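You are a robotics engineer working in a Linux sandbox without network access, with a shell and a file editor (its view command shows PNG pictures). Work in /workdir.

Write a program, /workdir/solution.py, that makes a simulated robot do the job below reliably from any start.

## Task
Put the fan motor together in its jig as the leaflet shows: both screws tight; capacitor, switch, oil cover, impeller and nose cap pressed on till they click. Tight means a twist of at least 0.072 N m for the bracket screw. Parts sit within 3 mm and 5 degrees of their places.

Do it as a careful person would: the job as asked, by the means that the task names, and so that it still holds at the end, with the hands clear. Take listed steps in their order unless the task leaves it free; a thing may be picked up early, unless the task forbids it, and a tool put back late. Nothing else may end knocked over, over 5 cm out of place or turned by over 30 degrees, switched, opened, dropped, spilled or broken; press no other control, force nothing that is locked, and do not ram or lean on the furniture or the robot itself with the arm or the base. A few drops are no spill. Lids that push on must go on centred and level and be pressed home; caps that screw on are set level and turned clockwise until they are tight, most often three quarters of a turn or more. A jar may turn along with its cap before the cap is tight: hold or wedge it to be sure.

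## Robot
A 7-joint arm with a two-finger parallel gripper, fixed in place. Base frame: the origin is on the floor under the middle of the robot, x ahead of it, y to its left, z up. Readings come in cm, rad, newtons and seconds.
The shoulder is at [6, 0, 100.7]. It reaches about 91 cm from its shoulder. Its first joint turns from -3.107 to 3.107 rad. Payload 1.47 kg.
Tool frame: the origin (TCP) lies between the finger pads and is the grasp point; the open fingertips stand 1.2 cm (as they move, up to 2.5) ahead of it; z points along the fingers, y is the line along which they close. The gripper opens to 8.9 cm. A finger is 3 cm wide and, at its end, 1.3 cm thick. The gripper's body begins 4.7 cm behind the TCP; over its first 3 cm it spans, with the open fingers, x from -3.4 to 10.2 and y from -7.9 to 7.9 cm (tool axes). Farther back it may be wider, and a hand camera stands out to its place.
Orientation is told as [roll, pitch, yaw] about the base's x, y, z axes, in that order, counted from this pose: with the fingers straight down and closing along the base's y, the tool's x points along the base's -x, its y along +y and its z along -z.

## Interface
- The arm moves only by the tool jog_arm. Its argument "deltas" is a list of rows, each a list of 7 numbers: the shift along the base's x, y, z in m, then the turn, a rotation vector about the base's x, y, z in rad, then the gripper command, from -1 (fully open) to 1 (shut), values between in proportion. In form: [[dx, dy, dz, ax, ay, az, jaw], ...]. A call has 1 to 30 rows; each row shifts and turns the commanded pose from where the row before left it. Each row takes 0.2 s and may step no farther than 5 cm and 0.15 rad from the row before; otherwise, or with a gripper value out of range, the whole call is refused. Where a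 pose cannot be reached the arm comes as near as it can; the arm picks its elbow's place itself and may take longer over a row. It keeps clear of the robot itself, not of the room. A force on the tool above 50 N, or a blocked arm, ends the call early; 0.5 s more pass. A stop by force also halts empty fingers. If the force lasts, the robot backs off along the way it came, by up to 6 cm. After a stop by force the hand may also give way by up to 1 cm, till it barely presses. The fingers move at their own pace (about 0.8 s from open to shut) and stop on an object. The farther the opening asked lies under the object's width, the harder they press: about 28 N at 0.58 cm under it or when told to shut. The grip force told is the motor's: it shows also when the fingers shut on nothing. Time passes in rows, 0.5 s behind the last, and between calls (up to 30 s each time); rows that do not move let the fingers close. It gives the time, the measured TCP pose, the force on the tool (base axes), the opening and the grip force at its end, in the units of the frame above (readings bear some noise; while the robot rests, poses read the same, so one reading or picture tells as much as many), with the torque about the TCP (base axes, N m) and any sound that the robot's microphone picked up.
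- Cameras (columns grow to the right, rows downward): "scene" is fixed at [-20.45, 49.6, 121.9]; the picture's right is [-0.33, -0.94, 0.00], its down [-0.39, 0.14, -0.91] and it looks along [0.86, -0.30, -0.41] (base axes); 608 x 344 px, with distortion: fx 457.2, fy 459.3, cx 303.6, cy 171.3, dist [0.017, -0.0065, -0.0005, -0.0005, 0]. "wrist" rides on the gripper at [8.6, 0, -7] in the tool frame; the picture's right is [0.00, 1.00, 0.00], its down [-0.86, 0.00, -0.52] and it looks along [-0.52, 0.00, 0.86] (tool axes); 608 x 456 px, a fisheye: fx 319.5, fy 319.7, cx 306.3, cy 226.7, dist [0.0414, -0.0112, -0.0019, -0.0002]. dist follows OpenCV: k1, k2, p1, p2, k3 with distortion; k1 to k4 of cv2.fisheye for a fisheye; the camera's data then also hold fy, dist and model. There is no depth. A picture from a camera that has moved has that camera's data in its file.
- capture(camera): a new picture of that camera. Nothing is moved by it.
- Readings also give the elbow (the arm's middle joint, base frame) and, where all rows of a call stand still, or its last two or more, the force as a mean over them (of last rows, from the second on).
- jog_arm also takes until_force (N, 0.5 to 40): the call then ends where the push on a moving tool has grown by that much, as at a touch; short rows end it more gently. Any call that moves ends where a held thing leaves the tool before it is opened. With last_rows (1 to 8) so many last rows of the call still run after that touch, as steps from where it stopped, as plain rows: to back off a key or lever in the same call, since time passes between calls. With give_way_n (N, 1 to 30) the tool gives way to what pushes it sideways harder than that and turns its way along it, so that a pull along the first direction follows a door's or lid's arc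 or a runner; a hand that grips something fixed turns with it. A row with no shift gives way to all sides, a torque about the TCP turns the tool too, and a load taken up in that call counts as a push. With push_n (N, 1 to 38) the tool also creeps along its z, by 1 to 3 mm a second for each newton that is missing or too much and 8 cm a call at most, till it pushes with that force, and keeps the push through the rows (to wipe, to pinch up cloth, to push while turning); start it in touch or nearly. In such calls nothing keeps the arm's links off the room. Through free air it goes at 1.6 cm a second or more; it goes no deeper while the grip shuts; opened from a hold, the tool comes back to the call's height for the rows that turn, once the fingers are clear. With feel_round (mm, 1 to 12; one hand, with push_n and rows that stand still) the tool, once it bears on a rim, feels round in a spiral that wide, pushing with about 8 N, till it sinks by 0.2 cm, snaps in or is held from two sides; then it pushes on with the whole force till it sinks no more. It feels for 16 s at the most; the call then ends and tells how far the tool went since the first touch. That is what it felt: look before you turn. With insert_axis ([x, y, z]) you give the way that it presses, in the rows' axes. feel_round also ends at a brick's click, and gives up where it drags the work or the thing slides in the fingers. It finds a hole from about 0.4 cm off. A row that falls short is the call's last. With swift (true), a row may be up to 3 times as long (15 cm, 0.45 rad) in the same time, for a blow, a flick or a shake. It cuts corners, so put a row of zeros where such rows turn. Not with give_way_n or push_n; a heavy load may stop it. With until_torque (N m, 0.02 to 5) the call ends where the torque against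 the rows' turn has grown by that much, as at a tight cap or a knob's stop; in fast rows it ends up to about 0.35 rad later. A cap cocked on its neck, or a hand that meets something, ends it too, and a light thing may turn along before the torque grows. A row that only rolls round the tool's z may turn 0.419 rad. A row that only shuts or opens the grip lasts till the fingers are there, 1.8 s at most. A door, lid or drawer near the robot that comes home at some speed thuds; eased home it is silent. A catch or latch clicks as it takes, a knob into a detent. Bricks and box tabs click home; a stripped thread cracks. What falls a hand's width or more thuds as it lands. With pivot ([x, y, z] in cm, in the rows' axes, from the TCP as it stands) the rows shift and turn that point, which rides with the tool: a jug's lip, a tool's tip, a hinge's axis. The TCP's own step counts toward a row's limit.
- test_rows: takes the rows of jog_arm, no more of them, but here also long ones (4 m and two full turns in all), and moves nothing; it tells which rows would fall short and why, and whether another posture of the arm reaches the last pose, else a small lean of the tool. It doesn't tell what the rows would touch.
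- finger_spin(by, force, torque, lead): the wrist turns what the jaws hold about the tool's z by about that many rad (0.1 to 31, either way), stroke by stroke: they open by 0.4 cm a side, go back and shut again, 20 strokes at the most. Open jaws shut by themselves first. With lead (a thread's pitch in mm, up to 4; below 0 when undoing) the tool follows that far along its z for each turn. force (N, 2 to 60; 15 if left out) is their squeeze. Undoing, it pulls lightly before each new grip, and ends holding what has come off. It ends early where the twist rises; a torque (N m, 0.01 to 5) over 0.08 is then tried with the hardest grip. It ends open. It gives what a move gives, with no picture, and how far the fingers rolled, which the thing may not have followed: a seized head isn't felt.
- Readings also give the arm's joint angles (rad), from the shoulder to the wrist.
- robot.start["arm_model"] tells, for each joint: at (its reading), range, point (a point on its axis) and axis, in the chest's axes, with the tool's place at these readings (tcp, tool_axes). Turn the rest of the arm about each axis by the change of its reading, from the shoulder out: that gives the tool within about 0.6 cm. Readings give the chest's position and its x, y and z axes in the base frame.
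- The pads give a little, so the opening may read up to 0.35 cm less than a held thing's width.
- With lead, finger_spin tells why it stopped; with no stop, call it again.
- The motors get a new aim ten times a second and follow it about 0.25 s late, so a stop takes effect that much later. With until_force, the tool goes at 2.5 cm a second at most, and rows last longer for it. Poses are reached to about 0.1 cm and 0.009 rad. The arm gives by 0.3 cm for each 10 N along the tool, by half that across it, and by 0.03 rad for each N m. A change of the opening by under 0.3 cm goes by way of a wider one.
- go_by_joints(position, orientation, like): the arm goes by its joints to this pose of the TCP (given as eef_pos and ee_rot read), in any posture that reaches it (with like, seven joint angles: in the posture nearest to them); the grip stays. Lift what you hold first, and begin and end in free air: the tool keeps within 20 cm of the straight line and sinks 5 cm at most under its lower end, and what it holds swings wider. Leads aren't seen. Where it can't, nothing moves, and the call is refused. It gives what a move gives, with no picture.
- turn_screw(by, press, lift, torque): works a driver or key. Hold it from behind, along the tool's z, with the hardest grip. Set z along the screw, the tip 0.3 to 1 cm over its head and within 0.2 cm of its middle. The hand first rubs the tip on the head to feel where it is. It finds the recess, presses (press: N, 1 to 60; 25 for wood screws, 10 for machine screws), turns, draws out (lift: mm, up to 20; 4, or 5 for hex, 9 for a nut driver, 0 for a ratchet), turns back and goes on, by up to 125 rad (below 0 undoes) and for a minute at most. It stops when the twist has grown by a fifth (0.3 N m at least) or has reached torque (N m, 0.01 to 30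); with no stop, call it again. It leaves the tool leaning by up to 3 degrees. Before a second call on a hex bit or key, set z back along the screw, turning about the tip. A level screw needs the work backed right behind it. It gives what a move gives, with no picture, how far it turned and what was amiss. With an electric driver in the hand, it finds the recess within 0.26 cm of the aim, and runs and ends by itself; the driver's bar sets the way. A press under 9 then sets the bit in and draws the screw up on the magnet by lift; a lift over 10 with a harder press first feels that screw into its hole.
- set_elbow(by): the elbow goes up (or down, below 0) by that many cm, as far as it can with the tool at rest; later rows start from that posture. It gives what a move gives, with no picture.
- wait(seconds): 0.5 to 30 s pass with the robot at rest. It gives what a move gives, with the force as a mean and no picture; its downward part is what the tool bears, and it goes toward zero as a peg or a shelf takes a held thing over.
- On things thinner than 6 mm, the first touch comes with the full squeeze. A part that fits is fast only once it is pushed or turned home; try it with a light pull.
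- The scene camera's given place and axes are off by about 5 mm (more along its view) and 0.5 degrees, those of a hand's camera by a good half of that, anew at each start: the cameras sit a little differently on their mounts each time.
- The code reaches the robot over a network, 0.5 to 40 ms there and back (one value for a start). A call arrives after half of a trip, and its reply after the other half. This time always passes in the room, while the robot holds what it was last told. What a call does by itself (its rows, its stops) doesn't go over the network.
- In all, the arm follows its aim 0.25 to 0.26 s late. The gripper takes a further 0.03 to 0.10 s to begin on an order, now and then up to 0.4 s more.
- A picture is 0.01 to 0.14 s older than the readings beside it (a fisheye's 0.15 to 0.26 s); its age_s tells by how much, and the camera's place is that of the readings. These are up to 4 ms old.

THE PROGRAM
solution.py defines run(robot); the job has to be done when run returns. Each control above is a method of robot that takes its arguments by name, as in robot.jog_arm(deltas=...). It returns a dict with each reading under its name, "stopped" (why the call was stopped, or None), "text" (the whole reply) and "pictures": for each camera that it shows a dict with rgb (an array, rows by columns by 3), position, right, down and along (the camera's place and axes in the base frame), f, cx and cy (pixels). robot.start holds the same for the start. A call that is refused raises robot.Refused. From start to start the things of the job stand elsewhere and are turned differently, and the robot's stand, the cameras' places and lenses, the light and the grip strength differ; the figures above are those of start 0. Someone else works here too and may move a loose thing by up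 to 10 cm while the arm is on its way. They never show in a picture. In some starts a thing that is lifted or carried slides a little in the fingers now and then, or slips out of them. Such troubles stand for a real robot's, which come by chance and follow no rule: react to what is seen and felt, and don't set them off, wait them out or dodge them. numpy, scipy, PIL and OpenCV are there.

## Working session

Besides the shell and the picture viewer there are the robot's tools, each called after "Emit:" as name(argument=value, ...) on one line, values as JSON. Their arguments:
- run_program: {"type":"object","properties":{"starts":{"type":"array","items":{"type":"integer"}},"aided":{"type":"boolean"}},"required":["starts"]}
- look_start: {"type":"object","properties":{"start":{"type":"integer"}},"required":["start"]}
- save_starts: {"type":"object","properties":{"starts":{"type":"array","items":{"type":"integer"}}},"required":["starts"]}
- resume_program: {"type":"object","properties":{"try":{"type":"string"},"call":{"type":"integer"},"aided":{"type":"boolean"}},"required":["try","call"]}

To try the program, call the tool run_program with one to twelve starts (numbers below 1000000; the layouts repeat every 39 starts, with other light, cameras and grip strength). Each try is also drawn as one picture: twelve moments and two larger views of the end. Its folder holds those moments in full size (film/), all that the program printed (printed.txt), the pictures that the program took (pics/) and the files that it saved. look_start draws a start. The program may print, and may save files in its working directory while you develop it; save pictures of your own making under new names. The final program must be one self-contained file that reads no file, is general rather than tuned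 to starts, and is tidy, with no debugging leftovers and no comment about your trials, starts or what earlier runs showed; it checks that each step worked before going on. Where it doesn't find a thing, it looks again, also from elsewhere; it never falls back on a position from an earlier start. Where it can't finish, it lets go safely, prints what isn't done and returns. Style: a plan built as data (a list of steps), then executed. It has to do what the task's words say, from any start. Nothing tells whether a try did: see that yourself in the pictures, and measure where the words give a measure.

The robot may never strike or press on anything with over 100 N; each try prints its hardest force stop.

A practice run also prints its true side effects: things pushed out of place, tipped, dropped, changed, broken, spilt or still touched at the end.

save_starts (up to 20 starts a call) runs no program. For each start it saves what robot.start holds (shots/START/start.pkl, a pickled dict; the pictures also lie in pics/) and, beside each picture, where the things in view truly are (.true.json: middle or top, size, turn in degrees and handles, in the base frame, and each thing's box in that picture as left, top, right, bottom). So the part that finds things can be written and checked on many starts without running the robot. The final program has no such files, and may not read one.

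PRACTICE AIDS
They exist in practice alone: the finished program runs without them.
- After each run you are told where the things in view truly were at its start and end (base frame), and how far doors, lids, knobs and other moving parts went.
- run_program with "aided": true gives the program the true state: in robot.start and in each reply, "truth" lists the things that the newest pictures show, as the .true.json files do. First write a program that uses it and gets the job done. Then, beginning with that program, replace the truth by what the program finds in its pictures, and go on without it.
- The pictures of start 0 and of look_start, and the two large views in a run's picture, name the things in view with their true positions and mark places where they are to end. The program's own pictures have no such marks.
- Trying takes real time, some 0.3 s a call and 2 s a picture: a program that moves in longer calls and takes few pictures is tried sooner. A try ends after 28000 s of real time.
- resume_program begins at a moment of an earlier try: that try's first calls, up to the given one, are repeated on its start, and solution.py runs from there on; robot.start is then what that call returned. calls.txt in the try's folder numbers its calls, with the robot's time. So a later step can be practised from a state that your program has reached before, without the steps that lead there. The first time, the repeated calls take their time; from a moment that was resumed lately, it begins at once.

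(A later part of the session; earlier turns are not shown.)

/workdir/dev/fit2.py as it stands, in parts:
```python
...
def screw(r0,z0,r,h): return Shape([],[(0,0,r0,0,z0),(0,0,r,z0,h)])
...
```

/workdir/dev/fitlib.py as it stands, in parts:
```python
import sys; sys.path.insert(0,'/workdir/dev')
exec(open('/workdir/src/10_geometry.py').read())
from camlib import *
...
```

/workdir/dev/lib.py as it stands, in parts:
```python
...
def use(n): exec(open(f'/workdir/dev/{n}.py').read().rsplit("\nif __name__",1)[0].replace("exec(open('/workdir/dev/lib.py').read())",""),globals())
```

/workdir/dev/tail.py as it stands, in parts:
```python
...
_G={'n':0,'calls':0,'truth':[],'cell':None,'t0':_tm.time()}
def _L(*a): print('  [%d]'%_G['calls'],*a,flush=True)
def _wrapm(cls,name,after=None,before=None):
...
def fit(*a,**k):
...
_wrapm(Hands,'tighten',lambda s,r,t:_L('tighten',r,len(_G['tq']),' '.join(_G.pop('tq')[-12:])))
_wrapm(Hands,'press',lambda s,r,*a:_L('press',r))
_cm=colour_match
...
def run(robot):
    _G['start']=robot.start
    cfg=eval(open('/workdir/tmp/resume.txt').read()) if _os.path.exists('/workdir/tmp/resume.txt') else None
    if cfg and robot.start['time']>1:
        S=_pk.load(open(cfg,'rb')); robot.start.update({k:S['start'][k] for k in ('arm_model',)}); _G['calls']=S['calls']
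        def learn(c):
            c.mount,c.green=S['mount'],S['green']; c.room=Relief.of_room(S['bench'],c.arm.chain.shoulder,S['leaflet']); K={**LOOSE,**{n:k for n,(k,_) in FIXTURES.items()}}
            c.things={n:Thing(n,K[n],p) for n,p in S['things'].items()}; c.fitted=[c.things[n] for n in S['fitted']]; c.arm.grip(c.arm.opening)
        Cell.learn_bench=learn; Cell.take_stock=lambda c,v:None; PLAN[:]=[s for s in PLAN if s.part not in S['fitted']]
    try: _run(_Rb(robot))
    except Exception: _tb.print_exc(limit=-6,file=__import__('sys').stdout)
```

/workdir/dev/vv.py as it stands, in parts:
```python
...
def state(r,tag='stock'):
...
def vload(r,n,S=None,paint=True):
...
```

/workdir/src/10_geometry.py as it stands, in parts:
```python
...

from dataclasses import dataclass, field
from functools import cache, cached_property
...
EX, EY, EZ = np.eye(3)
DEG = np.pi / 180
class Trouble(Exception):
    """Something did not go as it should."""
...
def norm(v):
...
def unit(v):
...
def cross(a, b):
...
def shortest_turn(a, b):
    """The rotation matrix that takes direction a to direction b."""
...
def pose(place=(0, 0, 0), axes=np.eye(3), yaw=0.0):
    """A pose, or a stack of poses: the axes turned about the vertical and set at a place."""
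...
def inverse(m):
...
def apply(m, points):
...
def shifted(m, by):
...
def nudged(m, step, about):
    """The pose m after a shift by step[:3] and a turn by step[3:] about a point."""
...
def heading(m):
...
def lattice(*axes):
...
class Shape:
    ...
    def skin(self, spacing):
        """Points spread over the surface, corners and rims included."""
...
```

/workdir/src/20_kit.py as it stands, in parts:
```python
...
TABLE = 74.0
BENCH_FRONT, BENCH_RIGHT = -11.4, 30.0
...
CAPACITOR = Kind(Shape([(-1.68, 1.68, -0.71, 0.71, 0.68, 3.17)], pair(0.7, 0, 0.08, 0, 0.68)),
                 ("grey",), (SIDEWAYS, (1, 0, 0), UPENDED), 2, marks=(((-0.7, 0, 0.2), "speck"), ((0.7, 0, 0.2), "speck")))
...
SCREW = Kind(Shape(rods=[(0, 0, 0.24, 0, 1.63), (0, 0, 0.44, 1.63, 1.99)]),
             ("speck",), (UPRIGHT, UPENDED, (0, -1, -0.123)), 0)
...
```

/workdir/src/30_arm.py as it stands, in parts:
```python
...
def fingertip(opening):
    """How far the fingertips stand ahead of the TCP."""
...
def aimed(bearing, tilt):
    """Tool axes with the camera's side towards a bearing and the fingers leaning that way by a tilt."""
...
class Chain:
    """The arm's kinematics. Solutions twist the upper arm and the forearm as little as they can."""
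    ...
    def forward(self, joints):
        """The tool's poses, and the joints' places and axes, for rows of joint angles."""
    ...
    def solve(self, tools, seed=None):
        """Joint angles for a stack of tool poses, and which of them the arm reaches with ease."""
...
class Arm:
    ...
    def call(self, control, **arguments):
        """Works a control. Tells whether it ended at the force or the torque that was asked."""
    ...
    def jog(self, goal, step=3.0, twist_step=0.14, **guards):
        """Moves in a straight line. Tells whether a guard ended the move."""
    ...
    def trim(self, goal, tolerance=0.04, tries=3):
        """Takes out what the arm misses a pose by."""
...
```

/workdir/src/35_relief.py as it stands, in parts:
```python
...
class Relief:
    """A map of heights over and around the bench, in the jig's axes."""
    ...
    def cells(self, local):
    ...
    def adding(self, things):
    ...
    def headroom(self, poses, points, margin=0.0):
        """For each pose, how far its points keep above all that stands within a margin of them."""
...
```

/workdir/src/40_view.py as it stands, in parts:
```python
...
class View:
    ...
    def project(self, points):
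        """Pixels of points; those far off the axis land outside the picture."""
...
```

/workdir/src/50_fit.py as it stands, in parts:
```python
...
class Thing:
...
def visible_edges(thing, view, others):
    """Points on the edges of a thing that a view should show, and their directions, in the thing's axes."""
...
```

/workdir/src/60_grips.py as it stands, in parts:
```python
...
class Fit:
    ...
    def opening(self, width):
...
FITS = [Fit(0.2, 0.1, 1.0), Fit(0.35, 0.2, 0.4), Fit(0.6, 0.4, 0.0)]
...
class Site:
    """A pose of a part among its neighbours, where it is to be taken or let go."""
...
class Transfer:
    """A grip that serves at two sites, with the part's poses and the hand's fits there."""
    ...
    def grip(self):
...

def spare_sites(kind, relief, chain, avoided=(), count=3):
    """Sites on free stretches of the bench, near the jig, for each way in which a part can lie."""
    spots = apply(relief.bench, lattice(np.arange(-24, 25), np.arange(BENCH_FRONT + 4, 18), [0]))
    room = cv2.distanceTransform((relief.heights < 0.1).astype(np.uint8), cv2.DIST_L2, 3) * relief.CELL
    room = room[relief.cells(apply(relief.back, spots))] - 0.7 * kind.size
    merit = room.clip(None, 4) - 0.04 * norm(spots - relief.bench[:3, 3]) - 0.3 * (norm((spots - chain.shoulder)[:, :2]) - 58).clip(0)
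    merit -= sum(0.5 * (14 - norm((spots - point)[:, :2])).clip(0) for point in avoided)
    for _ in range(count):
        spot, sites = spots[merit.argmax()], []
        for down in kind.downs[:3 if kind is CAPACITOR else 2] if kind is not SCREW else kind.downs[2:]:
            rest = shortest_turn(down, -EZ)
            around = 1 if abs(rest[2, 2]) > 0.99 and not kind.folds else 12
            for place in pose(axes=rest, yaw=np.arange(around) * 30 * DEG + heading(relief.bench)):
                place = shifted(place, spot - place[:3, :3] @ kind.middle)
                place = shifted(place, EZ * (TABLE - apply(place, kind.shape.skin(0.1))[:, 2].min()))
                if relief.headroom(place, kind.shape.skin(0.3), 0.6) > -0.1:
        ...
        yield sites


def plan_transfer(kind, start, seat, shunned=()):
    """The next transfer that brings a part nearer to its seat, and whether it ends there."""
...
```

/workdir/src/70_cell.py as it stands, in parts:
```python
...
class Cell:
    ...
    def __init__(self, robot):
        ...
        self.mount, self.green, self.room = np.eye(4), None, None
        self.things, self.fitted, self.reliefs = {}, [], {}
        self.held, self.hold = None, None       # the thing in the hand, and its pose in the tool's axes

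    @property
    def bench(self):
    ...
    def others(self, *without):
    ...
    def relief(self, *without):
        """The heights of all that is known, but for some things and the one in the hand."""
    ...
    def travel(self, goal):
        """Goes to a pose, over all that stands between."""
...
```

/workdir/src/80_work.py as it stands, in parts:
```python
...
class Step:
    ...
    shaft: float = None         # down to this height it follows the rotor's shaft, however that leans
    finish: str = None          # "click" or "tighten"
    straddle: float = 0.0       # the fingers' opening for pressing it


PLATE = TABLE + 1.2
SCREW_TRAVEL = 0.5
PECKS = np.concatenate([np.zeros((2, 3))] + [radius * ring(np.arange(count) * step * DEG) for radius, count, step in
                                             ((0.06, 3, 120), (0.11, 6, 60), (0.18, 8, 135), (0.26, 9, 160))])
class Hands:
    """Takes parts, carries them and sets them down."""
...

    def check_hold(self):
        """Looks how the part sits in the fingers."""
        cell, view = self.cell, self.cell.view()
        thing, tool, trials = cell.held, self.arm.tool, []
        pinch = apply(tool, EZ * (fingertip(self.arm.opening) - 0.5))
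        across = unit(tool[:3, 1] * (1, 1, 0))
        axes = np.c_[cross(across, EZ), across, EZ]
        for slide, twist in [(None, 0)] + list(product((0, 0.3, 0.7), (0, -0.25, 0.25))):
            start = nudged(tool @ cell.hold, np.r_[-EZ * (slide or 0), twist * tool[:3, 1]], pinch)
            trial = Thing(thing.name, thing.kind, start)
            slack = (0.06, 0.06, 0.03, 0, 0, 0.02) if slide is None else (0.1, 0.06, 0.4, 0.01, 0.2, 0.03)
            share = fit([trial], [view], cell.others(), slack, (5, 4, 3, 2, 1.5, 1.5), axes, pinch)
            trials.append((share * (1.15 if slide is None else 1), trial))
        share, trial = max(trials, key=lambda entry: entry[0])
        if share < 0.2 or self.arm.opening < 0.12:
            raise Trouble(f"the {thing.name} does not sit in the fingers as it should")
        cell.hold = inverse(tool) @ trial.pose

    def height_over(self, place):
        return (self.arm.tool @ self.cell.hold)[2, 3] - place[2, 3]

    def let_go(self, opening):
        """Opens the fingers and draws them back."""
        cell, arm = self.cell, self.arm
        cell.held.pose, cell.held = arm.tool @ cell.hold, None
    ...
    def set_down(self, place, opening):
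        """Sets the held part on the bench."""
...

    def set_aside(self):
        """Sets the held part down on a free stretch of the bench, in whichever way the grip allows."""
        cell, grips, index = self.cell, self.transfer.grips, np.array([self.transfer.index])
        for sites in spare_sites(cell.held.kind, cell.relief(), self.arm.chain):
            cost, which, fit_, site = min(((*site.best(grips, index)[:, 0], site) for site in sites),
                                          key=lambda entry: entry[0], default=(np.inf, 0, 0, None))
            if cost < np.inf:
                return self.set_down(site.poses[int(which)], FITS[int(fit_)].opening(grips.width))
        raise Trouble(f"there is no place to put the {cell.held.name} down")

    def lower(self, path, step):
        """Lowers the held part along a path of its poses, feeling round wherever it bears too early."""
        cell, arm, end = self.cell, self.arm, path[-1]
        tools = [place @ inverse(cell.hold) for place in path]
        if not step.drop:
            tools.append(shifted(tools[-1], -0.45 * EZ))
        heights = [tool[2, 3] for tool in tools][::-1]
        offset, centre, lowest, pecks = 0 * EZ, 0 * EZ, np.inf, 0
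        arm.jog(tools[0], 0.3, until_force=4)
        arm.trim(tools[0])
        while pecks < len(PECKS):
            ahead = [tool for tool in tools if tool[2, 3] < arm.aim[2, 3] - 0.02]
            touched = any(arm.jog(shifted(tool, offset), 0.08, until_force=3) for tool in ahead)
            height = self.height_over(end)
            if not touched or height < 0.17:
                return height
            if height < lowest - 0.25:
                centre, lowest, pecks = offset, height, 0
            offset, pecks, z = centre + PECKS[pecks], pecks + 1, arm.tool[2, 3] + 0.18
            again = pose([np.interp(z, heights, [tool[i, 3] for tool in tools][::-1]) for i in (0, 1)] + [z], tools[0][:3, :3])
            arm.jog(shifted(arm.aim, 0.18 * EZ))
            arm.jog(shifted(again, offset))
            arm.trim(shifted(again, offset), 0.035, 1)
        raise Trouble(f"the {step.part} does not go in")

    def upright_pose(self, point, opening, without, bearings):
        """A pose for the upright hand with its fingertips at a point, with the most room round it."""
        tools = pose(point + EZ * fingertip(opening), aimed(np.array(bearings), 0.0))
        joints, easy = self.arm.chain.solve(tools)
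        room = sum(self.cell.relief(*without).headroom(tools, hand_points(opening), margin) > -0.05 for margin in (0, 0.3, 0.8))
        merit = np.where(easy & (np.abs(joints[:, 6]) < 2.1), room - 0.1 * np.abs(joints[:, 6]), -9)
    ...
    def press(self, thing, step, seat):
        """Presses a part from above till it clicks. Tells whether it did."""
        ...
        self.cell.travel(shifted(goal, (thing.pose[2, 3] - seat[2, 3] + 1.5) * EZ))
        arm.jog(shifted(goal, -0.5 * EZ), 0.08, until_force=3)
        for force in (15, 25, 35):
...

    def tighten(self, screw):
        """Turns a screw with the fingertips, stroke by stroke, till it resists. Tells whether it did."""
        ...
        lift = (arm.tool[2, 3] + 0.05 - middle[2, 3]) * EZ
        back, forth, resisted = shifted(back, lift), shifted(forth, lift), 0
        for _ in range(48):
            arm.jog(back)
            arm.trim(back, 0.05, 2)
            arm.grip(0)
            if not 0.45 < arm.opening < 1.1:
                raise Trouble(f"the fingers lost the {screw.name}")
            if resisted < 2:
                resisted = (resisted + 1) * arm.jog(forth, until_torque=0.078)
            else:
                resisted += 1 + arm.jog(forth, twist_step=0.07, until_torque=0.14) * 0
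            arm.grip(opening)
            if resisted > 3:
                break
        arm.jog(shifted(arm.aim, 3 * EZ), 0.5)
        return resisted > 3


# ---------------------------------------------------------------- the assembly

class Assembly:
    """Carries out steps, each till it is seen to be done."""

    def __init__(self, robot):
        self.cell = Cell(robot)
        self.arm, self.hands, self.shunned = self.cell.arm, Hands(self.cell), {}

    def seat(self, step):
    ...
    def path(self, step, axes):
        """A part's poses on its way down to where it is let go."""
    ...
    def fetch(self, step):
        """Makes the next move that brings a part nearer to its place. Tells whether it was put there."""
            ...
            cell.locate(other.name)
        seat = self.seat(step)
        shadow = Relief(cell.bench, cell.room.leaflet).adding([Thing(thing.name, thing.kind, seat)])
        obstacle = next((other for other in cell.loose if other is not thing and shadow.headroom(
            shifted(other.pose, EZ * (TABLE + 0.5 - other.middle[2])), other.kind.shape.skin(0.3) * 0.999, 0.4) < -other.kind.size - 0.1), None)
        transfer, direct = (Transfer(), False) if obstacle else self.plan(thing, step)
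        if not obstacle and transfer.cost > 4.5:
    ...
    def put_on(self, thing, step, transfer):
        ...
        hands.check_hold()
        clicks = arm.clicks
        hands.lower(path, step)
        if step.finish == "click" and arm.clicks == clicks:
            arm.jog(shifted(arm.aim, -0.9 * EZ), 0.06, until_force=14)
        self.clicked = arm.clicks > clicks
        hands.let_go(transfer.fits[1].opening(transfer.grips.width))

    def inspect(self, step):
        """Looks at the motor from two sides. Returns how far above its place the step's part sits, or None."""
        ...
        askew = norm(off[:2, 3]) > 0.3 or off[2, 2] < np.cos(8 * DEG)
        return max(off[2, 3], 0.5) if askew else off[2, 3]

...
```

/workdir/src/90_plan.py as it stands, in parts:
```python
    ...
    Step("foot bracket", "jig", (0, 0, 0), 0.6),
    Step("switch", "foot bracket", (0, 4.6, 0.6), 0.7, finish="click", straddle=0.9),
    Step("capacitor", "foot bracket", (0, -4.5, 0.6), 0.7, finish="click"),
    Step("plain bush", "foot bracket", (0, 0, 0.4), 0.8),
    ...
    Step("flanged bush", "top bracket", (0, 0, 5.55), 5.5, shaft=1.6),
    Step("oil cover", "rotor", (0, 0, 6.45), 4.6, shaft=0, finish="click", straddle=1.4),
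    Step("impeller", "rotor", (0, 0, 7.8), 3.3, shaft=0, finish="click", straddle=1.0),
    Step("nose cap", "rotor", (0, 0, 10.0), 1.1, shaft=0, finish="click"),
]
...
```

View /workdir/tmp/a.png

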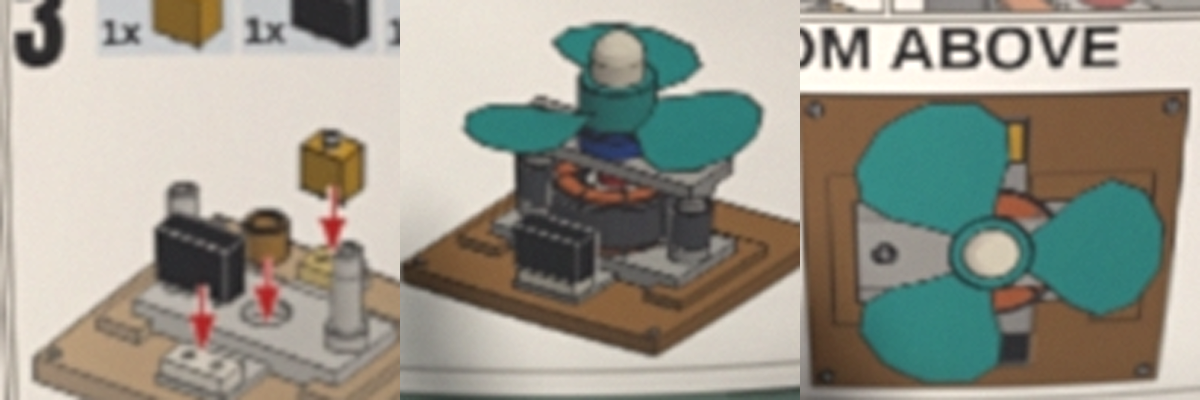

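```bash
cd /workdir
python - <<'EOF'
import re
p='/workdir/src/60_grips.py'; s=open(p).read()
a=s.index('def spare_sites'); b=s.index('def plan_transfer')
s=s[:a]+'''def spare_sites(kind, relief, chain, avoided=(), rests=None):
    """Lists of sites, each on a free stretch of the bench near the jig, for the ways in which a part can lie."""
    if rests is None:
        rests = [shortest_turn(down, -EZ) for down in kind.downs[:3 if kind is CAPACITOR else 2]]
        rests = [shortest_turn(kind.downs[2], -EZ)] if kind is SCREW else rests
    spots = apply(relief.bench, lattice(np.arange(-24, 25), np.arange(BENCH_FRONT + 4, 18), [0]))
    room = cv2.distanceTransform((relief.heights < 0.1).astype(np.uint8), cv2.DIST_L2, 3) * relief.CELL
    room = room[relief.cells(apply(relief.back, spots))] - 0.7 * kind.size
    merit = room.clip(None, 4) - 0.04 * norm(spots - relief.bench[:3, 3]) - 0.3 * (norm((spots - chain.shoulder)[:, :2]) - 58).clip(0)
    merit -= sum(0.5 * (14 - norm((spots - point)[:, :2])).clip(0) for point in avoided)
    for _ in range(3):
        spot, sites = spots[merit.argmax()], []
        for rest in rests:
            around = 1 if abs(rest[2, 2]) > 0.99 and not kind.folds else 12
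            for place in pose(axes=rest, yaw=np.arange(around) * 30 * DEG + heading(relief.bench)):
                place = shifted(place, spot - place[:3, :3] @ kind.middle)
                place = shifted(place, EZ * (TABLE - apply(place, kind.shape.skin(0.1))[:, 2].min()))
                if relief.headroom(place, kind.shape.skin(0.3), 0.6) > -0.1:
                    sites.append(Site(kind, place, relief, chain))
        merit[norm(spots - spot) < 6] = -99
        yield sites


'''+s[b:]
open(p,'w').write(s)

p='/workdir/src/70_cell.py'; s=open(p).read()
s=s.replace('''        self.things, self.fitted, self.reliefs = {}, [], {}
''','''        self.things, self.fitted, self.reliefs = {}, [], {}
        self.seen = []                          # the views of the last close look
''')
open(p,'w').write(s)

p='/workdir/src/80_work.py'; s=open(p).read()
s=s.replace('''    finish: str = None          # "click" or "tighten"
    straddle''','''    finish: str = None          # "click" or "tighten"
    snug: float = 0.0           # from this height above its place it takes a push
    straddle''')
a=s.index('    def check_hold'); b=s.index('    def height_over')
s=s[:a]+'''    def check_hold(self):
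        """Looks how the part sits in the fingers: as it did, or slid down or swung round between them."""
        cell, view = self.cell, self.cell.view()
        thing, tool = cell.held, self.arm.tool
        pinch = apply(tool, EZ * (fingertip(self.arm.opening) - 0.5))
        across = unit(tool[:3, 1] * (1, 1, 0))
        axes = np.c_[cross(across, EZ), across, EZ]

        def tried(slack, slide=0.0, twist=0.0):
            trial = Thing(thing.name, thing.kind, nudged(tool @ cell.hold, np.r_[-EZ * slide, twist * tool[:3, 1]], pinch))
            return fit([trial], [view], cell.others(), slack, (5, 4, 3, 2, 1.5, 1.5), axes, pinch), trial

        share, best = tried((0.03, 0.06, 0.005, 0, 0, 0.02))
        moved_share, moved = max((tried((0.1, 0.06, 0.4, 0.01, 0.2, 0.03), *start)
                                  for start in product((0, 0.3, 0.7), (0, -0.25, 0.25))), key=lambda entry: entry[0])
        edges = visible_edges(moved, view, cell.others())[0]
        if len(edges) and moved_share > 1.15 * share:
            apart = norm(view.project(apply(moved.pose, edges)) - view.project(apply(best.pose, edges)))
            share, best = moved_share, moved if np.percentile(apart, 80) > 3 else best
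        if share < 0.2 or self.arm.opening < 0.12:
            raise Trouble(f"the {thing.name} does not sit in the fingers as it should")
        cell.hold = inverse(tool) @ best.pose

'''+s[b:]
a=s.index('    def set_aside'); b=s.index('    def upright_pose')
s=s[:a]+'''    def set_aside(self):
        """Sets the held part down on a free stretch of the bench: as it can lie, or else as it is held."""
        cell, grips, index = self.cell, self.transfer.grips, np.array([self.transfer.index])
        for rests in (None, [(self.arm.tool @ inverse(self.transfer.grip))[:3, :3]]):
            for sites in spare_sites(cell.held.kind, cell.relief(), self.arm.chain, rests=rests):
                cost, which, fit_, site = min(((*site.best(grips, index)[:, 0], site) for site in sites),
                                              key=lambda entry: entry[0], default=(np.inf, 0, 0, None))
                if cost < np.inf:
                    return self.set_down(site.poses[int(which)], FITS[int(fit_)].opening(grips.width))
        raise Trouble(f"there is no place to put the {cell.held.name} down")

    def push(self, force, depth):
        """Pushes down with a force, by a depth at most. Returns how far the hand sank."""
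        before = self.arm.tool[2, 3]
        self.arm.jog(shifted(self.arm.aim, -EZ * (depth + 0.03 * force)), 0.06, until_force=force)
        return before - self.arm.tool[2, 3]

    def lower(self, path, step):
        """Lowers the held part along a path of its poses, feeling round wherever it bears too early."""
        cell, arm, end, clicks = self.cell, self.arm, path[-1], self.arm.clicks
        tools = [place @ inverse(cell.hold) for place in path]
        if not step.drop:
            tools.append(shifted(tools[-1], -0.45 * EZ))
        heights = [tool[2, 3] for tool in tools][::-1]
        offset, centre, lowest, pecks = 0 * EZ, 0 * EZ, np.inf, 0
        arm.jog(tools[0], 0.3, until_force=4)
        arm.trim(tools[0])
        while pecks < len(PECKS):
            ahead = [tool for tool in tools if tool[2, 3] < arm.aim[2, 3] - 0.02]
            touched = any(arm.jog(shifted(tool, offset), 0.08, until_force=3) for tool in ahead)
            height = self.height_over(end)
            if step.snug and height < step.snug and arm.clicks == clicks:
                if self.push(9, height + 0.2) > 0.17 or height < 0.25:
                    if arm.clicks == clicks:
                        self.push(19, self.height_over(end) + 0.2)
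                    return
            if not touched or height < 0.17 or arm.clicks > clicks:
                return
            if height < lowest - 0.25:
                centre, lowest, pecks = offset, height, 0
            rise = 0.3 if step.snug else 0.18
            offset, pecks, z = centre + PECKS[pecks], pecks + 1, arm.tool[2, 3] + rise
            again = pose([np.interp(z, heights, [tool[i, 3] for tool in tools][::-1]) for i in (0, 1)] + [z], tools[0][:3, :3])
            arm.jog(shifted(arm.aim, rise * EZ))
            arm.jog(shifted(again, offset))
            arm.trim(shifted(again, offset), 0.035, 1)
        raise Trouble(f"the {step.part} does not go in")

'''+s[b:]
a=s.index('        arm.jog(shifted(goal, -0.5 * EZ), 0.08'); b=s.index('    def tighten')
s=s[:a]+'''        arm.trim(arm.aim)
        arm.jog(shifted(goal, -0.5 * EZ), 0.08, until_force=3)
        for force in (18, 28, 38):
            if arm.clicks == clicks:
                self.push(force, thing.pose[2, 3] - seat[2, 3] + 0.3)
                arm.jog(shifted(arm.tool, 0.3 * EZ))
        arm.jog(shifted(arm.aim, 2 * EZ))
        return arm.clicks > clicks

'''+s[b:]
a=s.index('        back, forth, resisted = '); b=s.index('# ---------------------------------------------------------------- the assembly')
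s=s[:a]+'''        back, forth, resisted = shifted(back, lift), shifted(forth, lift), 0

        def stroke(**manner):
            arm.jog(back)
            arm.trim(back, 0.05, 2)
            arm.grip(0)
            if not 0.45 < arm.opening < 1.1:
                raise Trouble(f"the fingers lost the {screw.name}")
            stopped = arm.jog(forth, **manner)
            arm.grip(opening)
            return stopped

        for _ in range(40):
            resisted = resisted + 1 if stroke(until_torque=TIGHT) else 0
            if resisted == 2:
                stroke(twist_step=0.07, until_torque=2 * TIGHT)
                break
        arm.jog(shifted(arm.aim, 3 * EZ), 0.5)
        return resisted == 2


'''+s[b:]
s=s.replace('SCREW_TRAVEL = 0.5\n','SCREW_TRAVEL, TIGHT = 0.5, 0.075\n')
s=s.replace('''        self.arm, self.hands, self.shunned = self.cell.arm, Hands(self.cell), {}
''','''        self.arm, self.hands = self.cell.arm, Hands(self.cell)
        self.shunned, self.clicked = {}, set()      # grips that failed, and parts that were heard to click
''')
a=s.index('        seat = self.seat(step)\n        shadow'); b=s.index('        transfer, direct = (Transfer(), False)')
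s=s[:a]+'''        seat, bare = self.seat(step), Relief(cell.bench, cell.room.leaflet)
        obstacle = next((other for other in cell.loose if other is not thing and norm(other.middle - seat[:3, 3]) < 16
                         and bare.adding([other]).headroom(seat, thing.kind.shape.skin(0.3), 0.3) < 0), None)
'''+s[b:]
a=s.index('        clicks = arm.clicks\n        hands.lower'); b=s.index('    def inspect')
s=s[:a]+'''        clicks = arm.clicks
        hands.lower(path, step)
        if arm.clicks > clicks:
            self.clicked.add(thing)
        hands.let_go(transfer.fits[1].opening(transfer.grips.width))

'''+s[b:]
a=s.index('        return max(off[2, 3], 0.5) if askew'); 
s=s[:a]+'''        return None if askew else off[2, 3]

    def finish(self, step):
        """Checks a part that has been let go on the motor and makes it fast. Tells whether it is done."""
        cell, thing = self.cell, self.cell.things[step.part]
        height = self.inspect(step)
        if height is None or height > max(0.35, step.snug):
            if thing in cell.fitted:
                cell.fitted.remove(thing)
            return False
        if thing not in cell.fitted:
            cell.fitted.append(thing)
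        if step.finish == "click" and (thing not in self.clicked or height > 0.35):
            if self.hands.press(thing, step, self.seat(step)):
                self.clicked.add(thing)
            return False
        if step.finish == "tighten":
            return self.hands.tighten(thing) and (self.inspect(step) or 0) < 0.2 - SCREW_TRAVEL
        return True

    def recover(self):
        """Frees the hand after trouble."""
        cell, arm = self.cell, self.arm
        arm.call("wait", seconds=1.0)
        if cell.held and arm.opening > 0.12:
            self.hands.set_aside()
            return
        if cell.held:
            place = arm.tool @ cell.hold
            cell.held.pose = shifted(place, -EZ * cell.relief().headroom(place, cell.held.kind.shape.skin(0.3)))
            cell.held = None
        arm.grip(arm.opening + 0.8)
        arm.jog(arm.aim @ pose(-2 * EZ), 0.5)

    def carry_out(self, step):
        cell, troubles = self.cell, 0
        for _ in range(14):
            try:
                if troubles and cell.held:
                    self.recover()
                thing = cell.things.get(step.part)
                if (thing in cell.fitted or self.fetch(step)) and self.finish(step):
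                    return
            except Trouble as trouble:
                troubles += 1
                print(f"{step.part}: {trouble}")
                if troubles > 6:
                    raise
                if not cell.held:
                    self.recover()
        raise Trouble(f"the {step.part} will not stay in its place")

    def stand_clear(self):
        """Puts down what the hand holds and takes the hand away from the bench."""
        cell, arm = self.cell, self.arm
        if cell.held:
            with suppress(Trouble):
                self.recover()
        with suppress(Trouble):
            if cell.held:
                arm.jog(shifted(arm.aim, -EZ * ((arm.tool @ cell.hold)[2, 3] - TABLE)), 0.2, until_force=3)
                self.hands.let_go(arm.opening + 0.8)
            if cell.room:
                cell.travel(cell.bench @ pose((-2, -6, 24), aimed(90 * DEG, 0.0)))
'''
open(p,'w').write(s)

p='/workdir/src/10_geometry.py'; s=open(p).read()
s=s.replace('from dataclasses import dataclass, field','from contextlib import suppress\nfrom dataclasses import dataclass')
open(p,'w').write(s)

p='/workdir/src/90_plan.py'; s=open(p).read()
s=s.replace('0.7, finish="click", straddle=0.9','0.7, finish="click", snug=0.95, straddle=0.9').replace('(0, -4.5, 0.6), 0.7, finish="click"','(0, -4.5, 0.6), 0.7, finish="click", snug=0.95')
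s=s.replace('finish="click", straddle=1.4','finish="click", snug=1.0, straddle=1.4').replace('finish="click", straddle=1.0','finish="click", snug=2.0, straddle=1.0').replace('1.1, shaft=0, finish="click"','1.1, shaft=0, finish="click", snug=0.6')
s+='''    assembly.stand_clear()
'''
open(p,'w').write(s)

p='/workdir/dev/tail.py'; s=open(p).read()
s=s.replace("def _L(*a): print('  [%d]'%_G['calls'],*a,flush=True)","_print=print\ndef _L(*a): _print('  [%d]'%_G['calls'],*a,flush=True,file=open('log.txt','a'))\ndef print(*a,**k):\n    _L('##',*a)\n    if not str(a[0]).endswith(': done'): _print(*a,**k)")
s=s.replace("_wrapm(Hands,'press'","_wrapm(Hands,'push',lambda s,r,f,d:_L('push',f,'%.2f -> sank %.2f'%(d,r)))\n_wrapm(Hands,'press'")
s=s.replace("except Exception: _tb.print_exc(limit=-6,file=__import__('sys').stdout)","except Exception: print(_tb.format_exc(limit=-5))")
open(p,'w').write(s)
EOF
dev/build.sh
```

```text
2024 solution.py
```

Emit:
run_program(starts=[18,3], aided=true)

```text
start 18: the program ran to its end; ended at 569 s after 343 calls; force stops 0; side effects: none; picture: runs/034_start18/film.png
truly, at the start (base frame, cm): motor foot bracket middle [29.8, 40.5, 76.8], turned -119.0 degrees; plain bush middle [52.4, 14.1, 74.8], turned -53.0 degrees; wound stator middle [44.3, 51.0, 75.8], turned 159.0 degrees; rotor middle [62.5, 12.7, 79.3], turned 164.0 degrees; shaft spacer middle [52.7, 23.5, 74.5], turned -167.0 degrees; motor top bracket middle [35.5, 56.5, 74.6], turned -133.0 degrees; flanged bush middle [49.4, 18.5, 74.8], turned 32.0 degrees; run capacitor middle [56.3, 18.2, 74.7], turned -21.0 degrees; bracket screw middle [45.0, 38.2, 76.2], turned 4.0 degrees; speed switch middle [45.2, 20.7, 75.6], turned -58.0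 degrees; oil cover middle [69.2, 16.1, 74.6], turned -5.0 degrees; fan impeller middle [55.7, 44.0, 75.1], turned -45.0 degrees; nose cap middle [58.3, 8.8, 75.0], turned -78.0 degrees; green cross screwdriver middle [70.0, 30.9, 75.5], turned -53.0 degrees; leaflet middle [69.9, 55.8, 87.3], turned -45.0 degrees; protection card middle [29.2, 62.7, 76.3], turned -45.0 degrees
truly, at the end (base frame, cm): motor foot bracket middle [45.2, 31.2, 78.0], turned -45.0 degrees; plain bush middle [52.4, 14.1, 74.8], turned -53.0 degrees; wound stator middle [44.3, 51.0, 75.8], turned 159.0 degrees; rotor middle [62.5, 12.7, 79.3], turned 164.0 degrees; shaft spacer middle [52.7, 23.5, 74.5], turned -167.0 degrees; motor top bracket middle [35.5, 56.5, 74.6], turned -133.0 degrees; flanged bush middle [49.4, 18.5, 74.8], turned 32.0 degrees; run capacitor middle [43.1, 29.3, 76.9], turned 135.0 degrees; bracket screw middle [45.0, 38.2, 76.2], turned 4.0 degrees; bracket screw middle [72.8, 19.2, 75.0], turned -68.0 degrees; speed switch middle [48.4, 34.3, 77.3], turned -45.0 degrees; oil cover middle [69.2, 16.1, 74.6], turned -5.0 degrees; fan impeller middle [55.7, 44.0, 75.1], turned -45.0 degrees; nose cap middle [58.3, 8.8, 75.0], turned -78.0 degrees; green cross screwdriver middle [70.0, 30.9, 75.5], turned -53.0 degrees; yellow link bar middle [18.7, 59.0, 74.8], turned -45.0 degrees
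capacitor: the robot refused: it found no way there; nothing moved
capacitor: the robot refused: it found no way there; nothing moved
capacitor: there is no free way to a pose
capacitor: there is no free way to a pose
capacitor: there is no free way to a pose
capacitor: there is no free way to a pose
capacitor: there is no free way to a pose
Stopped: there is no free way to a pose. Not done: capacitor, plain bush, stator, rotor, spacer, top bracket, first screw, second screw, flanged bush, oil cover, impeller, nose cap.

start 3: the program ran to its end; ended at 246 s after 132 calls; force stops 0; side effects: none; picture: runs/034_start3/film.png
truly, at the start (base frame, cm): motor foot bracket middle [17.2, 47.7, 76.8], turned 44.0 degrees; plain bush middle [29.6, 41.0, 74.8], turned -93.0 degrees; wound stator middle [32.5, 52.1, 75.8], turned -18.0 degrees; rotor middle [47.1, 28.0, 79.3], turned 175.0 degrees; shaft spacer middle [46.1, 13.2, 74.5], turned 61.0 degrees; motor top bracket middle [38.8, 58.9, 74.6], turned 121.0 degrees; flanged bush middle [55.9, 13.9, 74.8], turned 103.0 degrees; run capacitor middle [51.7, 33.0, 74.7], turned 50.0 degrees; bracket screw middle [45.1, 51.7, 75.0], turned 1.0 degrees; speed switch middle [48.4, 18.5, 74.7], turned 45.0 degrees; oil cover middle [66.8, 21.5, 74.6], turned -51.0 degrees; fan impeller middle [48.7, 44.0, 75.1], turned -45.0 degrees; nose cap middle [41.8, 15.9, 75.0], turned 18.0 degrees; green cross screwdriver middle [64.5, 31.6, 75.5], turned -45.0 degrees; leaflet middle [63.8, 53.8, 87.3], turned -46.0 degrees
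truly, at the end (base frame, cm): motor foot bracket middle [38.2, 31.3, 78.0], turned -45.0 degrees; plain bush middle [29.6, 41.0, 74.8], turned -93.0 degrees; wound stator middle [32.5, 52.1, 75.8], turned -18.0 degrees; rotor middle [47.1, 28.0, 79.3], turned 175.0 degrees; shaft spacer middle [46.1, 13.2, 74.5], turned 61.0 degrees; motor top bracket middle [38.8, 58.9, 74.6], turned 121.0 degrees; flanged bush middle [55.9, 13.9, 74.8], turned 103.0 degrees; run capacitor middle [51.7, 33.0, 74.7], turned 50.0 degrees; bracket screw middle [45.1, 51.7, 75.0], turned 1.0 degrees; bracket screw middle [62.1, 14.0, 75.0], turned 152.0 degrees; speed switch middle [47.5, 17.3, 74.7], turned 50.0 degrees; oil cover middle [66.8, 21.5, 74.6], turned -51.0 degrees; fan impeller middle [48.7, 44.0, 75.1], turned -45.0 degrees; nose cap middle [41.8, 15.9, 75.0], turned 18.0 degrees; green cross screwdriver middle [64.5, 31.6, 75.5], turned -45.0 degrees; protection card middle [22.2, 62.7, 76.3], turned -45.0 degrees
switch: a pose is out of reach
switch: the robot refused: it found no way there; nothing moved
switch: the robot refused: it found no way there; nothing moved
switch: the robot refused: it found no way there; nothing moved
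switch: the robot refused: it found no way there; nothing moved
switch: the robot refused: it found no way there; nothing moved
switch: the robot refused: it found no way there; nothing moved
Stopped: the robot refused: it found no way there; nothing moved. Not done: switch, capacitor, plain bush, stator, rotor, spacer, top bracket, first screw, second screw, flanged bush, oil cover, impeller, nose cap.
```

```bash
cd /workdir && cat runs/034_start18/log.txt | cut -c1-230; echo; cat runs/034_start3/log.txt | cut -c1-230
```

```text
  [45] examine second screw v15 True 0.44 [27.94 11.02  1.27] tilt 0.0 truth-est [ 0.02 -0.    0.  ] tilt 0
  [45] stock [] [25.5  0.   0. ] 129s
  [51] examine foot bracket v17 True 0.53 [-17.66  -4.29   1.02] tilt 0.0 truth-est [ 0.09 -0.12  0.01] tilt 0
  [51] pick foot bracket cost 0.8 w 1.18 tilts [0, 0] gaps 0.6 0.0 0.6 to [0.  0.  1.2]
  [62] hold v19 w 1.19 steady 0.61 free 0.61 moved [ 0.02  0.04 -0.  ] [-0.   0.  -0.1] tilt 0.5 truth-est [ 0.16 -0.1  -0.  ] tilt 0
  [67] hold v20 w 1.19 steady 0.58 free 0.62 moved [ 0.04 -0.01 -0.  ] [ 0.  -0.  -0.1] tilt 0.1 truth-est [ 0.08  0.12 -0.03] tilt 0
  [72] lower 1 touches [0.04 0.07 0.05] F[ 1  0 -1] -> 0.05
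  [81] inspect v22 foot bracket 0.02 score 0.52 [-0.04  0.06  0.02] tilt 0.1 truth-est [ 0.05  0.06 -0.01] tilt 0 foot [-0.04  0.06]
  [81] 189s
  [81] ## foot bracket: done
  [87] examine switch v24 True 0.39 [ 7.36 -7.42  1.71] tilt 10.3 truth-est [ 0.03 -0.01  0.01] tilt 11
  [87] pick switch cost 0.6 w 2.00 tilts [-3, 8] gaps 0.6 0.0 0.6 to [-0.04  4.66  1.8 ]
  [99] hold v26 w 2.01 steady 0.43 free 0.67 moved [-0.    0.02  0.  ] [0.  0.  0.6] tilt 10.3 truth-est [ 0.06  0.   -0.04] tilt 12
  [104] hold v27 w 2.01 steady 0.46 free 0.61 moved [ 0.02 -0.02  0.  ] [-0.  -0.   0.2] tilt 0.1 truth-est [0.01 0.01 0.01] tilt 2
  [110] push 9 0.70 -> sank 0.23
  [111] ['heard: snap']
  [111] push 19 0.47 -> sank 0.34
  [111] lower 2 touches [ 0.01 -0.02  0.5 ] F[0 0 0] | [-0.02 -0.04  0.27] F[-1 -1  0] -> -0.07
  [120] inspect v29 switch -0.01 score 0.32 [ 0.09  0.01 -0.01] tilt 1.4 truth-est [-0.01  0.03 -0.08] tilt 1 foot [-0.05  0.04]
  [120] 243s
  [120] ## switch: done
  [126] examine capacitor v31 True 0.47 [17.05 -1.59  0.71] tilt 90.0 truth-est [ 0.02 -0.06 -0.01] tilt 90
  [126] pick capacitor cost 1.8 w 3.36 tilts [-30, 60] gaps 0.6 0.0 0.6 to [-0.02 -4.46  1.8 ]
  [138] hold v33 w 3.41 steady 0.43 free 0.58 moved [-0.06  0.08  0.03] [0.3 0.  0.5] tilt 90.0 truth-est [ 0.01 -0.13  0.04] tilt 90
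  [140] ## capacitor: the robot refused: it found no way there; nothing moved
  [146] hold v34 w 3.41 steady 0.55 free 0.64 moved [-0.04 -0.01  0.02] [-0.5  0.  -0.9] tilt 90.1 truth-est [-0.15  0.19 -0.04] tilt 90
  [157] examine capacitor v36 True 0.49 [-13.16  -0.29   0.71] tilt 90.0 truth-est [ 0.01  0.02 -0.01] tilt 90
  [157] pick capacitor cost 1.6 w 3.36 tilts [-38, 53] gaps 0.6 0.0 0.6 to [-0.02 -4.46  1.8 ]
  [168] hold v38 w 3.39 steady 0.46 free 0.59 moved [-0.02  0.05  0.01] [-0.1  0.  -0.2] tilt 90.0 truth-est [-0.05  0.19  0.02] tilt 90
  [170] ## capacitor: the robot refused: it found no way there; nothing moved
  [174] hold v39 w 3.39 steady 0.54 free 0.62 moved [-0.01 -0.01  0.01] [-0.2  0.  -0.2] tilt 90.0 truth-est [-0.1   0.14 -0.01] tilt 90
  [185] examine capacitor v41 True 0.49 [-13.2   -0.35   0.71] tilt 90.0 truth-est [-0.02  0.04 -0.01] tilt 90
  [185] pick capacitor cost 1.6 w 3.36 tilts [-38, 53] gaps 0.6 0.0 0.6 to [-0.02 -4.46  1.8 ]
  [196] hold v43 w 3.41 steady 0.47 free 0.65 moved [-0.14  0.04  0.04] [-0.6  0.8 -0.9] tilt 89.1 truth-est [-0.06  0.19 -0.08] tilt 90
  [201] hold v44 w 3.41 steady 0.43 free 0.72 moved [-0.07  0.   -0.05] [  0.  -14.1   0.2] tilt 13.9 truth-est [0.11 0.2  0.21] tilt 1
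  [206] push 9 0.58 -> sank 0.03
  [210] push 9 0.56 -> sank 0.02
  [214] push 9 0.57 -> sank 0.04
  [219] push 9 0.59 -> sank 0.02
  [224] push 9 0.55 -> sank 0.02
  [228] push 9 0.55 -> sank 0.02
  [233] push 9 0.55 -> sank 0.01
  [238] push 9 0.55 -> sank 0.01
  [243] push 9 0.58 -> sank 0.02
  [248] push 9 0.55 -> sank 0.02
  [253] push 9 0.55 -> sank 0.00
  [258] push 9 0.57 -> sank -0.01
  [263] push 9 0.57 -> sank 0.02
  [268] push 9 0.55 -> sank -0.01
  [273] push 9 0.56 -> sank 0.02
  [278] push 9 0.55 -> sank 0.01
  [283] push 9 0.56 -> sank 0.03
  [288] push 9 0.57 -> sank -0.01
  [293] push 9 0.57 -> sank 0.02
  [298] push 9 0.57 -> sank 0.04
  [303] push 9 0.57 -> sank 0.03
  [308] push 9 0.55 -> sank 0.03
  [313] push 9 0.55 -> sank 0.02
  [318] push 9 0.55 -> sank 0.01
  [323] push 9 0.56 -> sank 0.03
  [328] push 9 0.59 -> sank 0.53
  [329] push 19 0.08 -> sank 0.07
  [329] lower 51 touches [ 0.07 -0.11  0.38] F[1 0 1] | [ 0.08 -0.04  0.36] F[0 0 1] | [-0.03  0.02  0.36] F[0 0 2] | [ 0.11 -0.26  0.36] F[-1  0  2] | [ 0.12 -0.18  0.34] F[1 0 2] | [0.1  0.23 0.39] F[ 1 -1  0] -> -0.14
  [331] ## capacitor: there is no free way to a pose
  [334] ## capacitor: there is no free way to a pose
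  [337] ## capacitor: there is no free way to a pose
  [340] ## capacitor: there is no free way to a pose
  [343] ## capacitor: there is no free way to a pose
  [343] ## Stopped: there is no free way to a pose. Not done: capacitor, plain bush, stator, rotor, spacer, top bracket, first screw, second screw, flanged bush, oil cover, impeller, nose cap.

  [48] examine screwdriver v15 True 0.20 [12.7  18.98  1.8 ] tilt 94.5 truth-est [ 0.59 -0.57  0.08] tilt 0
  [55] examine second screw v17 True 0.30 [29.01  4.83  1.27] tilt 0.0 truth-est [ 0.04 -0.05  0.  ] tilt 0
  [55] stock [] [24.8 -0.   2. ] 155s
  [61] examine foot bracket v19 True 0.51 [-26.44  -3.15   1.02] tilt 0.0 truth-est [-0.01  0.07  0.  ] tilt 0
  [61] pick foot bracket cost 0.8 w 1.18 tilts [0, 0] gaps 0.6 0.0 0.6 to [ 0.  -0.   1.2]
  [73] hold v21 w 1.19 steady 0.70 free 0.69 moved [-0.    0.01 -0.  ] [-0.  0.  0.] tilt 0.1 truth-est [-0.09  0.06 -0.05] tilt 0
  [77] hold v22 w 1.19 steady 0.55 free 0.55 moved [-0.05 -0.04 -0.  ] [-0.  -0.   0.1] tilt 0.2 truth-est [ 0.11  0.07 -0.05] tilt 0
  [82] lower 1 touches [-0.    0.07  0.02] F[1 0 0] -> 0.02
  [91] inspect v24 foot bracket 0.06 score 0.43 [-0.05  0.06  0.06] tilt 0.2 truth-est [ 0.06  0.07 -0.05] tilt 0 foot [-0.05  0.06]
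  [91] 213s
  [91] ## foot bracket: done
  [97] examine switch v26 True 0.38 [16.04 -1.73  0.75] tilt 90.0 truth-est [ 0.06  0.01 -0.05] tilt 90
  [97] pick switch cost 3.8 w 2.00 tilts [45, -45] gaps 0.3 1.5 0.6 to [-0.07  4.66  1.8 ]
  [110] hold v28 w 2.06 steady 0.23 free 0.43 moved [-0.2   0.02  0.63] [ 1.  12.2 -1. ] tilt 102.2 truth-est [0.07 0.08 0.56] tilt 90
  [110] ## switch: a pose is out of reach
  [113] ## switch: the robot refused: it found no way there; nothing moved
  [115] ## switch: the robot refused: it found no way there; nothing moved
  [117] ## switch: the robot refused: it found no way there; nothing moved
  [119] ## switch: the robot refused: it found no way there; nothing moved
  [121] ## switch: the robot refused: it found no way there; nothing moved
  [123] ## switch: the robot refused: it found no way there; nothing moved
  [123] ## Stopped: the robot refused: it found no way there; nothing moved. Not done: switch, capacitor, plain bush, stator, rotor, spacer, top bracket, first screw, second screw, flanged bush, oil cover, impeller, nose cap.
```

View /workdir/runs/034_start18/film.png

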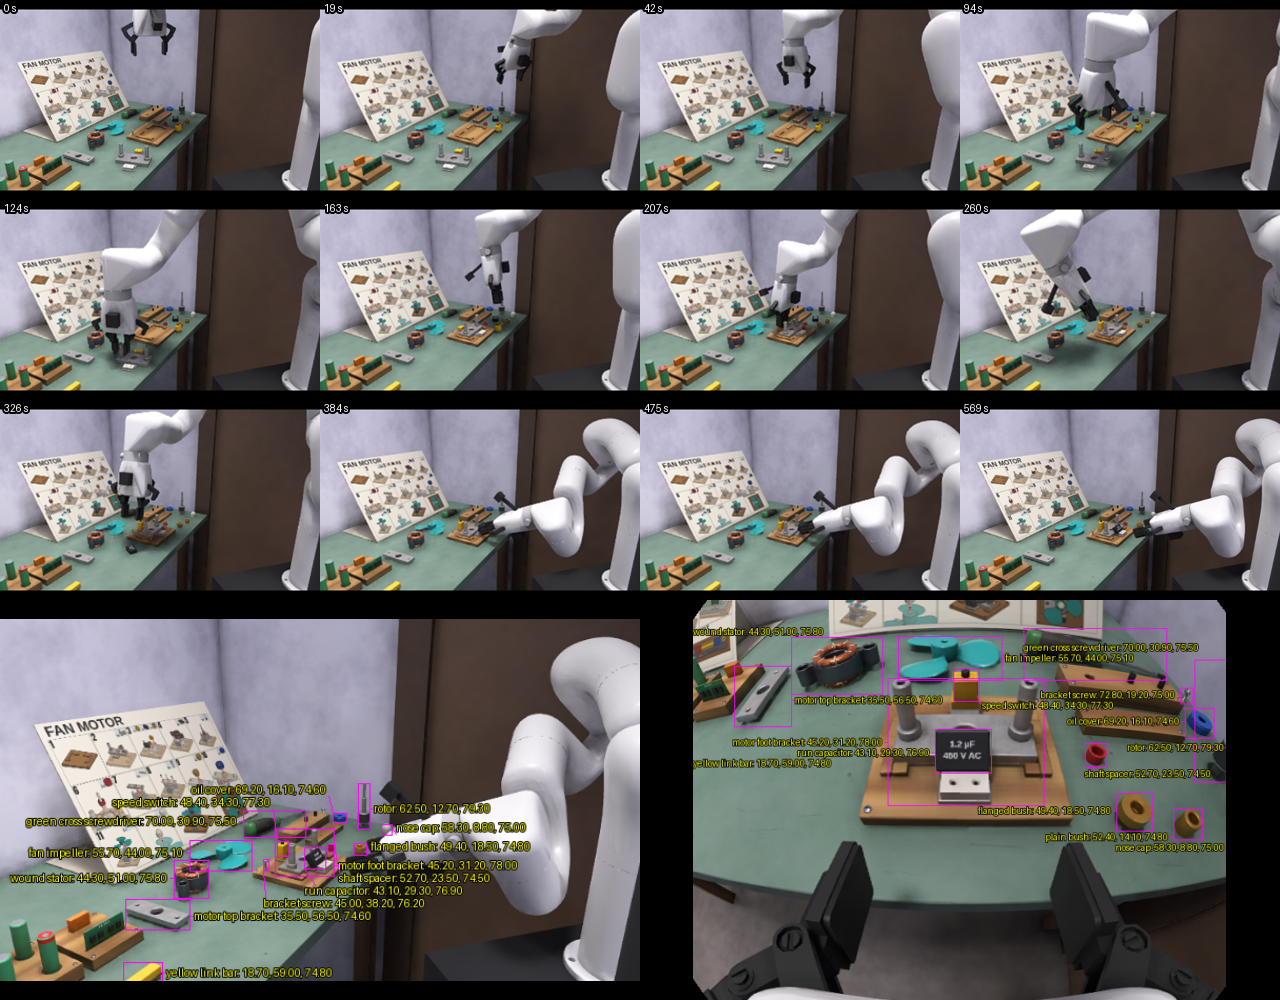

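```bash
cd /workdir && python dev/vv.py 034_start18 33:cap 38:cap 43:cap 44:cap 26:swi 27:swi && cp tmp/a.png tmp/b.png && python - <<'EOF'
exec(open('/workdir/dev/lib.py').read()); use('vv')
S=state('034_start18'); ch=Chain(S['start']); print(ch.range.T, ch.shoulder)
for r,ns in (('034_start18',(33,34,38,39,43,44)),('034_start3',(27,28))):
  S=state(r); ch=Chain(S['start'])
  for n in ns:
    v,D=vload(r,n,paint=False); T=D['tool']; q,e=ch.solve(T[None]); print(r,n,T[:3,3],T[:3,2],q[0].round(2),e, ch.forward(q)[1][0][[3,5]].round(0).tolist())
EOF
```

```text
[[-3.054 -2.025 -3.054 -0.052 -3.054 -1.658 -3.054]
 [ 3.054  2.059  3.054  3.159  3.054  3.107  3.054]] [  6.01   0.   100.69]
034_start18 33 [55.98 17.45 79.92] [ 0.187  0.464 -0.866] [0.19 0.35 0.08 2.2  1.01 0.46 1.32] [ True] [[21.0, 3.0, 126.0], [45.0, 10.0, 102.0]]
034_start18 34 [35.5  40.72 79.49] [ 0.133 -0.483 -0.865] [ 1.12  0.63 -0.03  1.68 -0.35  1.25 -0.57] [ True] [[15.0, 19.0, 121.0], [30.0, 46.0, 104.0]]
034_start18 38 [35.69 41.02 79.77] [ 0.153 -0.59  -0.792] [ 1.16  0.73 -0.04  1.53 -0.38  1.42 -0.54] [ True] [[16.0, 21.0, 119.0], [29.0, 50.0, 103.0]]
034_start18 39 [35.44 40.99 79.3 ] [ 0.153 -0.59  -0.792] [ 1.16  0.73 -0.04  1.54 -0.38  1.41 -0.53] [ True] [[16.0, 21.0, 119.0], [29.0, 50.0, 103.0]]
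034_start18 43 [35.44 41.1  79.63] [ 0.154 -0.588 -0.794] [ 1.16  0.73 -0.04  1.53 -0.38  1.42 -0.54] [ True] [[16.0, 21.0, 119.0], [29.0, 50.0, 103.0]]
034_start18 44 [40.37 26.29 81.09] [ 0.544  0.568 -0.618] [ 0.47  0.42  0.01  2.86 -0.29 -1.03 -0.03] [ True] [[21.0, 8.0, 125.0], [23.0, 9.0, 90.0]]
034_start3 27 [45.1  19.8  79.44] [ 0.496 -0.503 -0.708] [ 0.82  0.29 -0.05  2.34 -1.11  0.89  2.47] [ True] [[15.0, 10.0, 127.0], [32.0, 26.0, 101.0]]
034_start3 28 [46.2  18.44 80.1 ] [ 0.504 -0.494 -0.708] [ 0.77  0.27 -0.04  2.36 -1.15  0.87  2.44] [ True] [[15.0, 9.0, 128.0], [33.0, 24.0, 102.0]]
```

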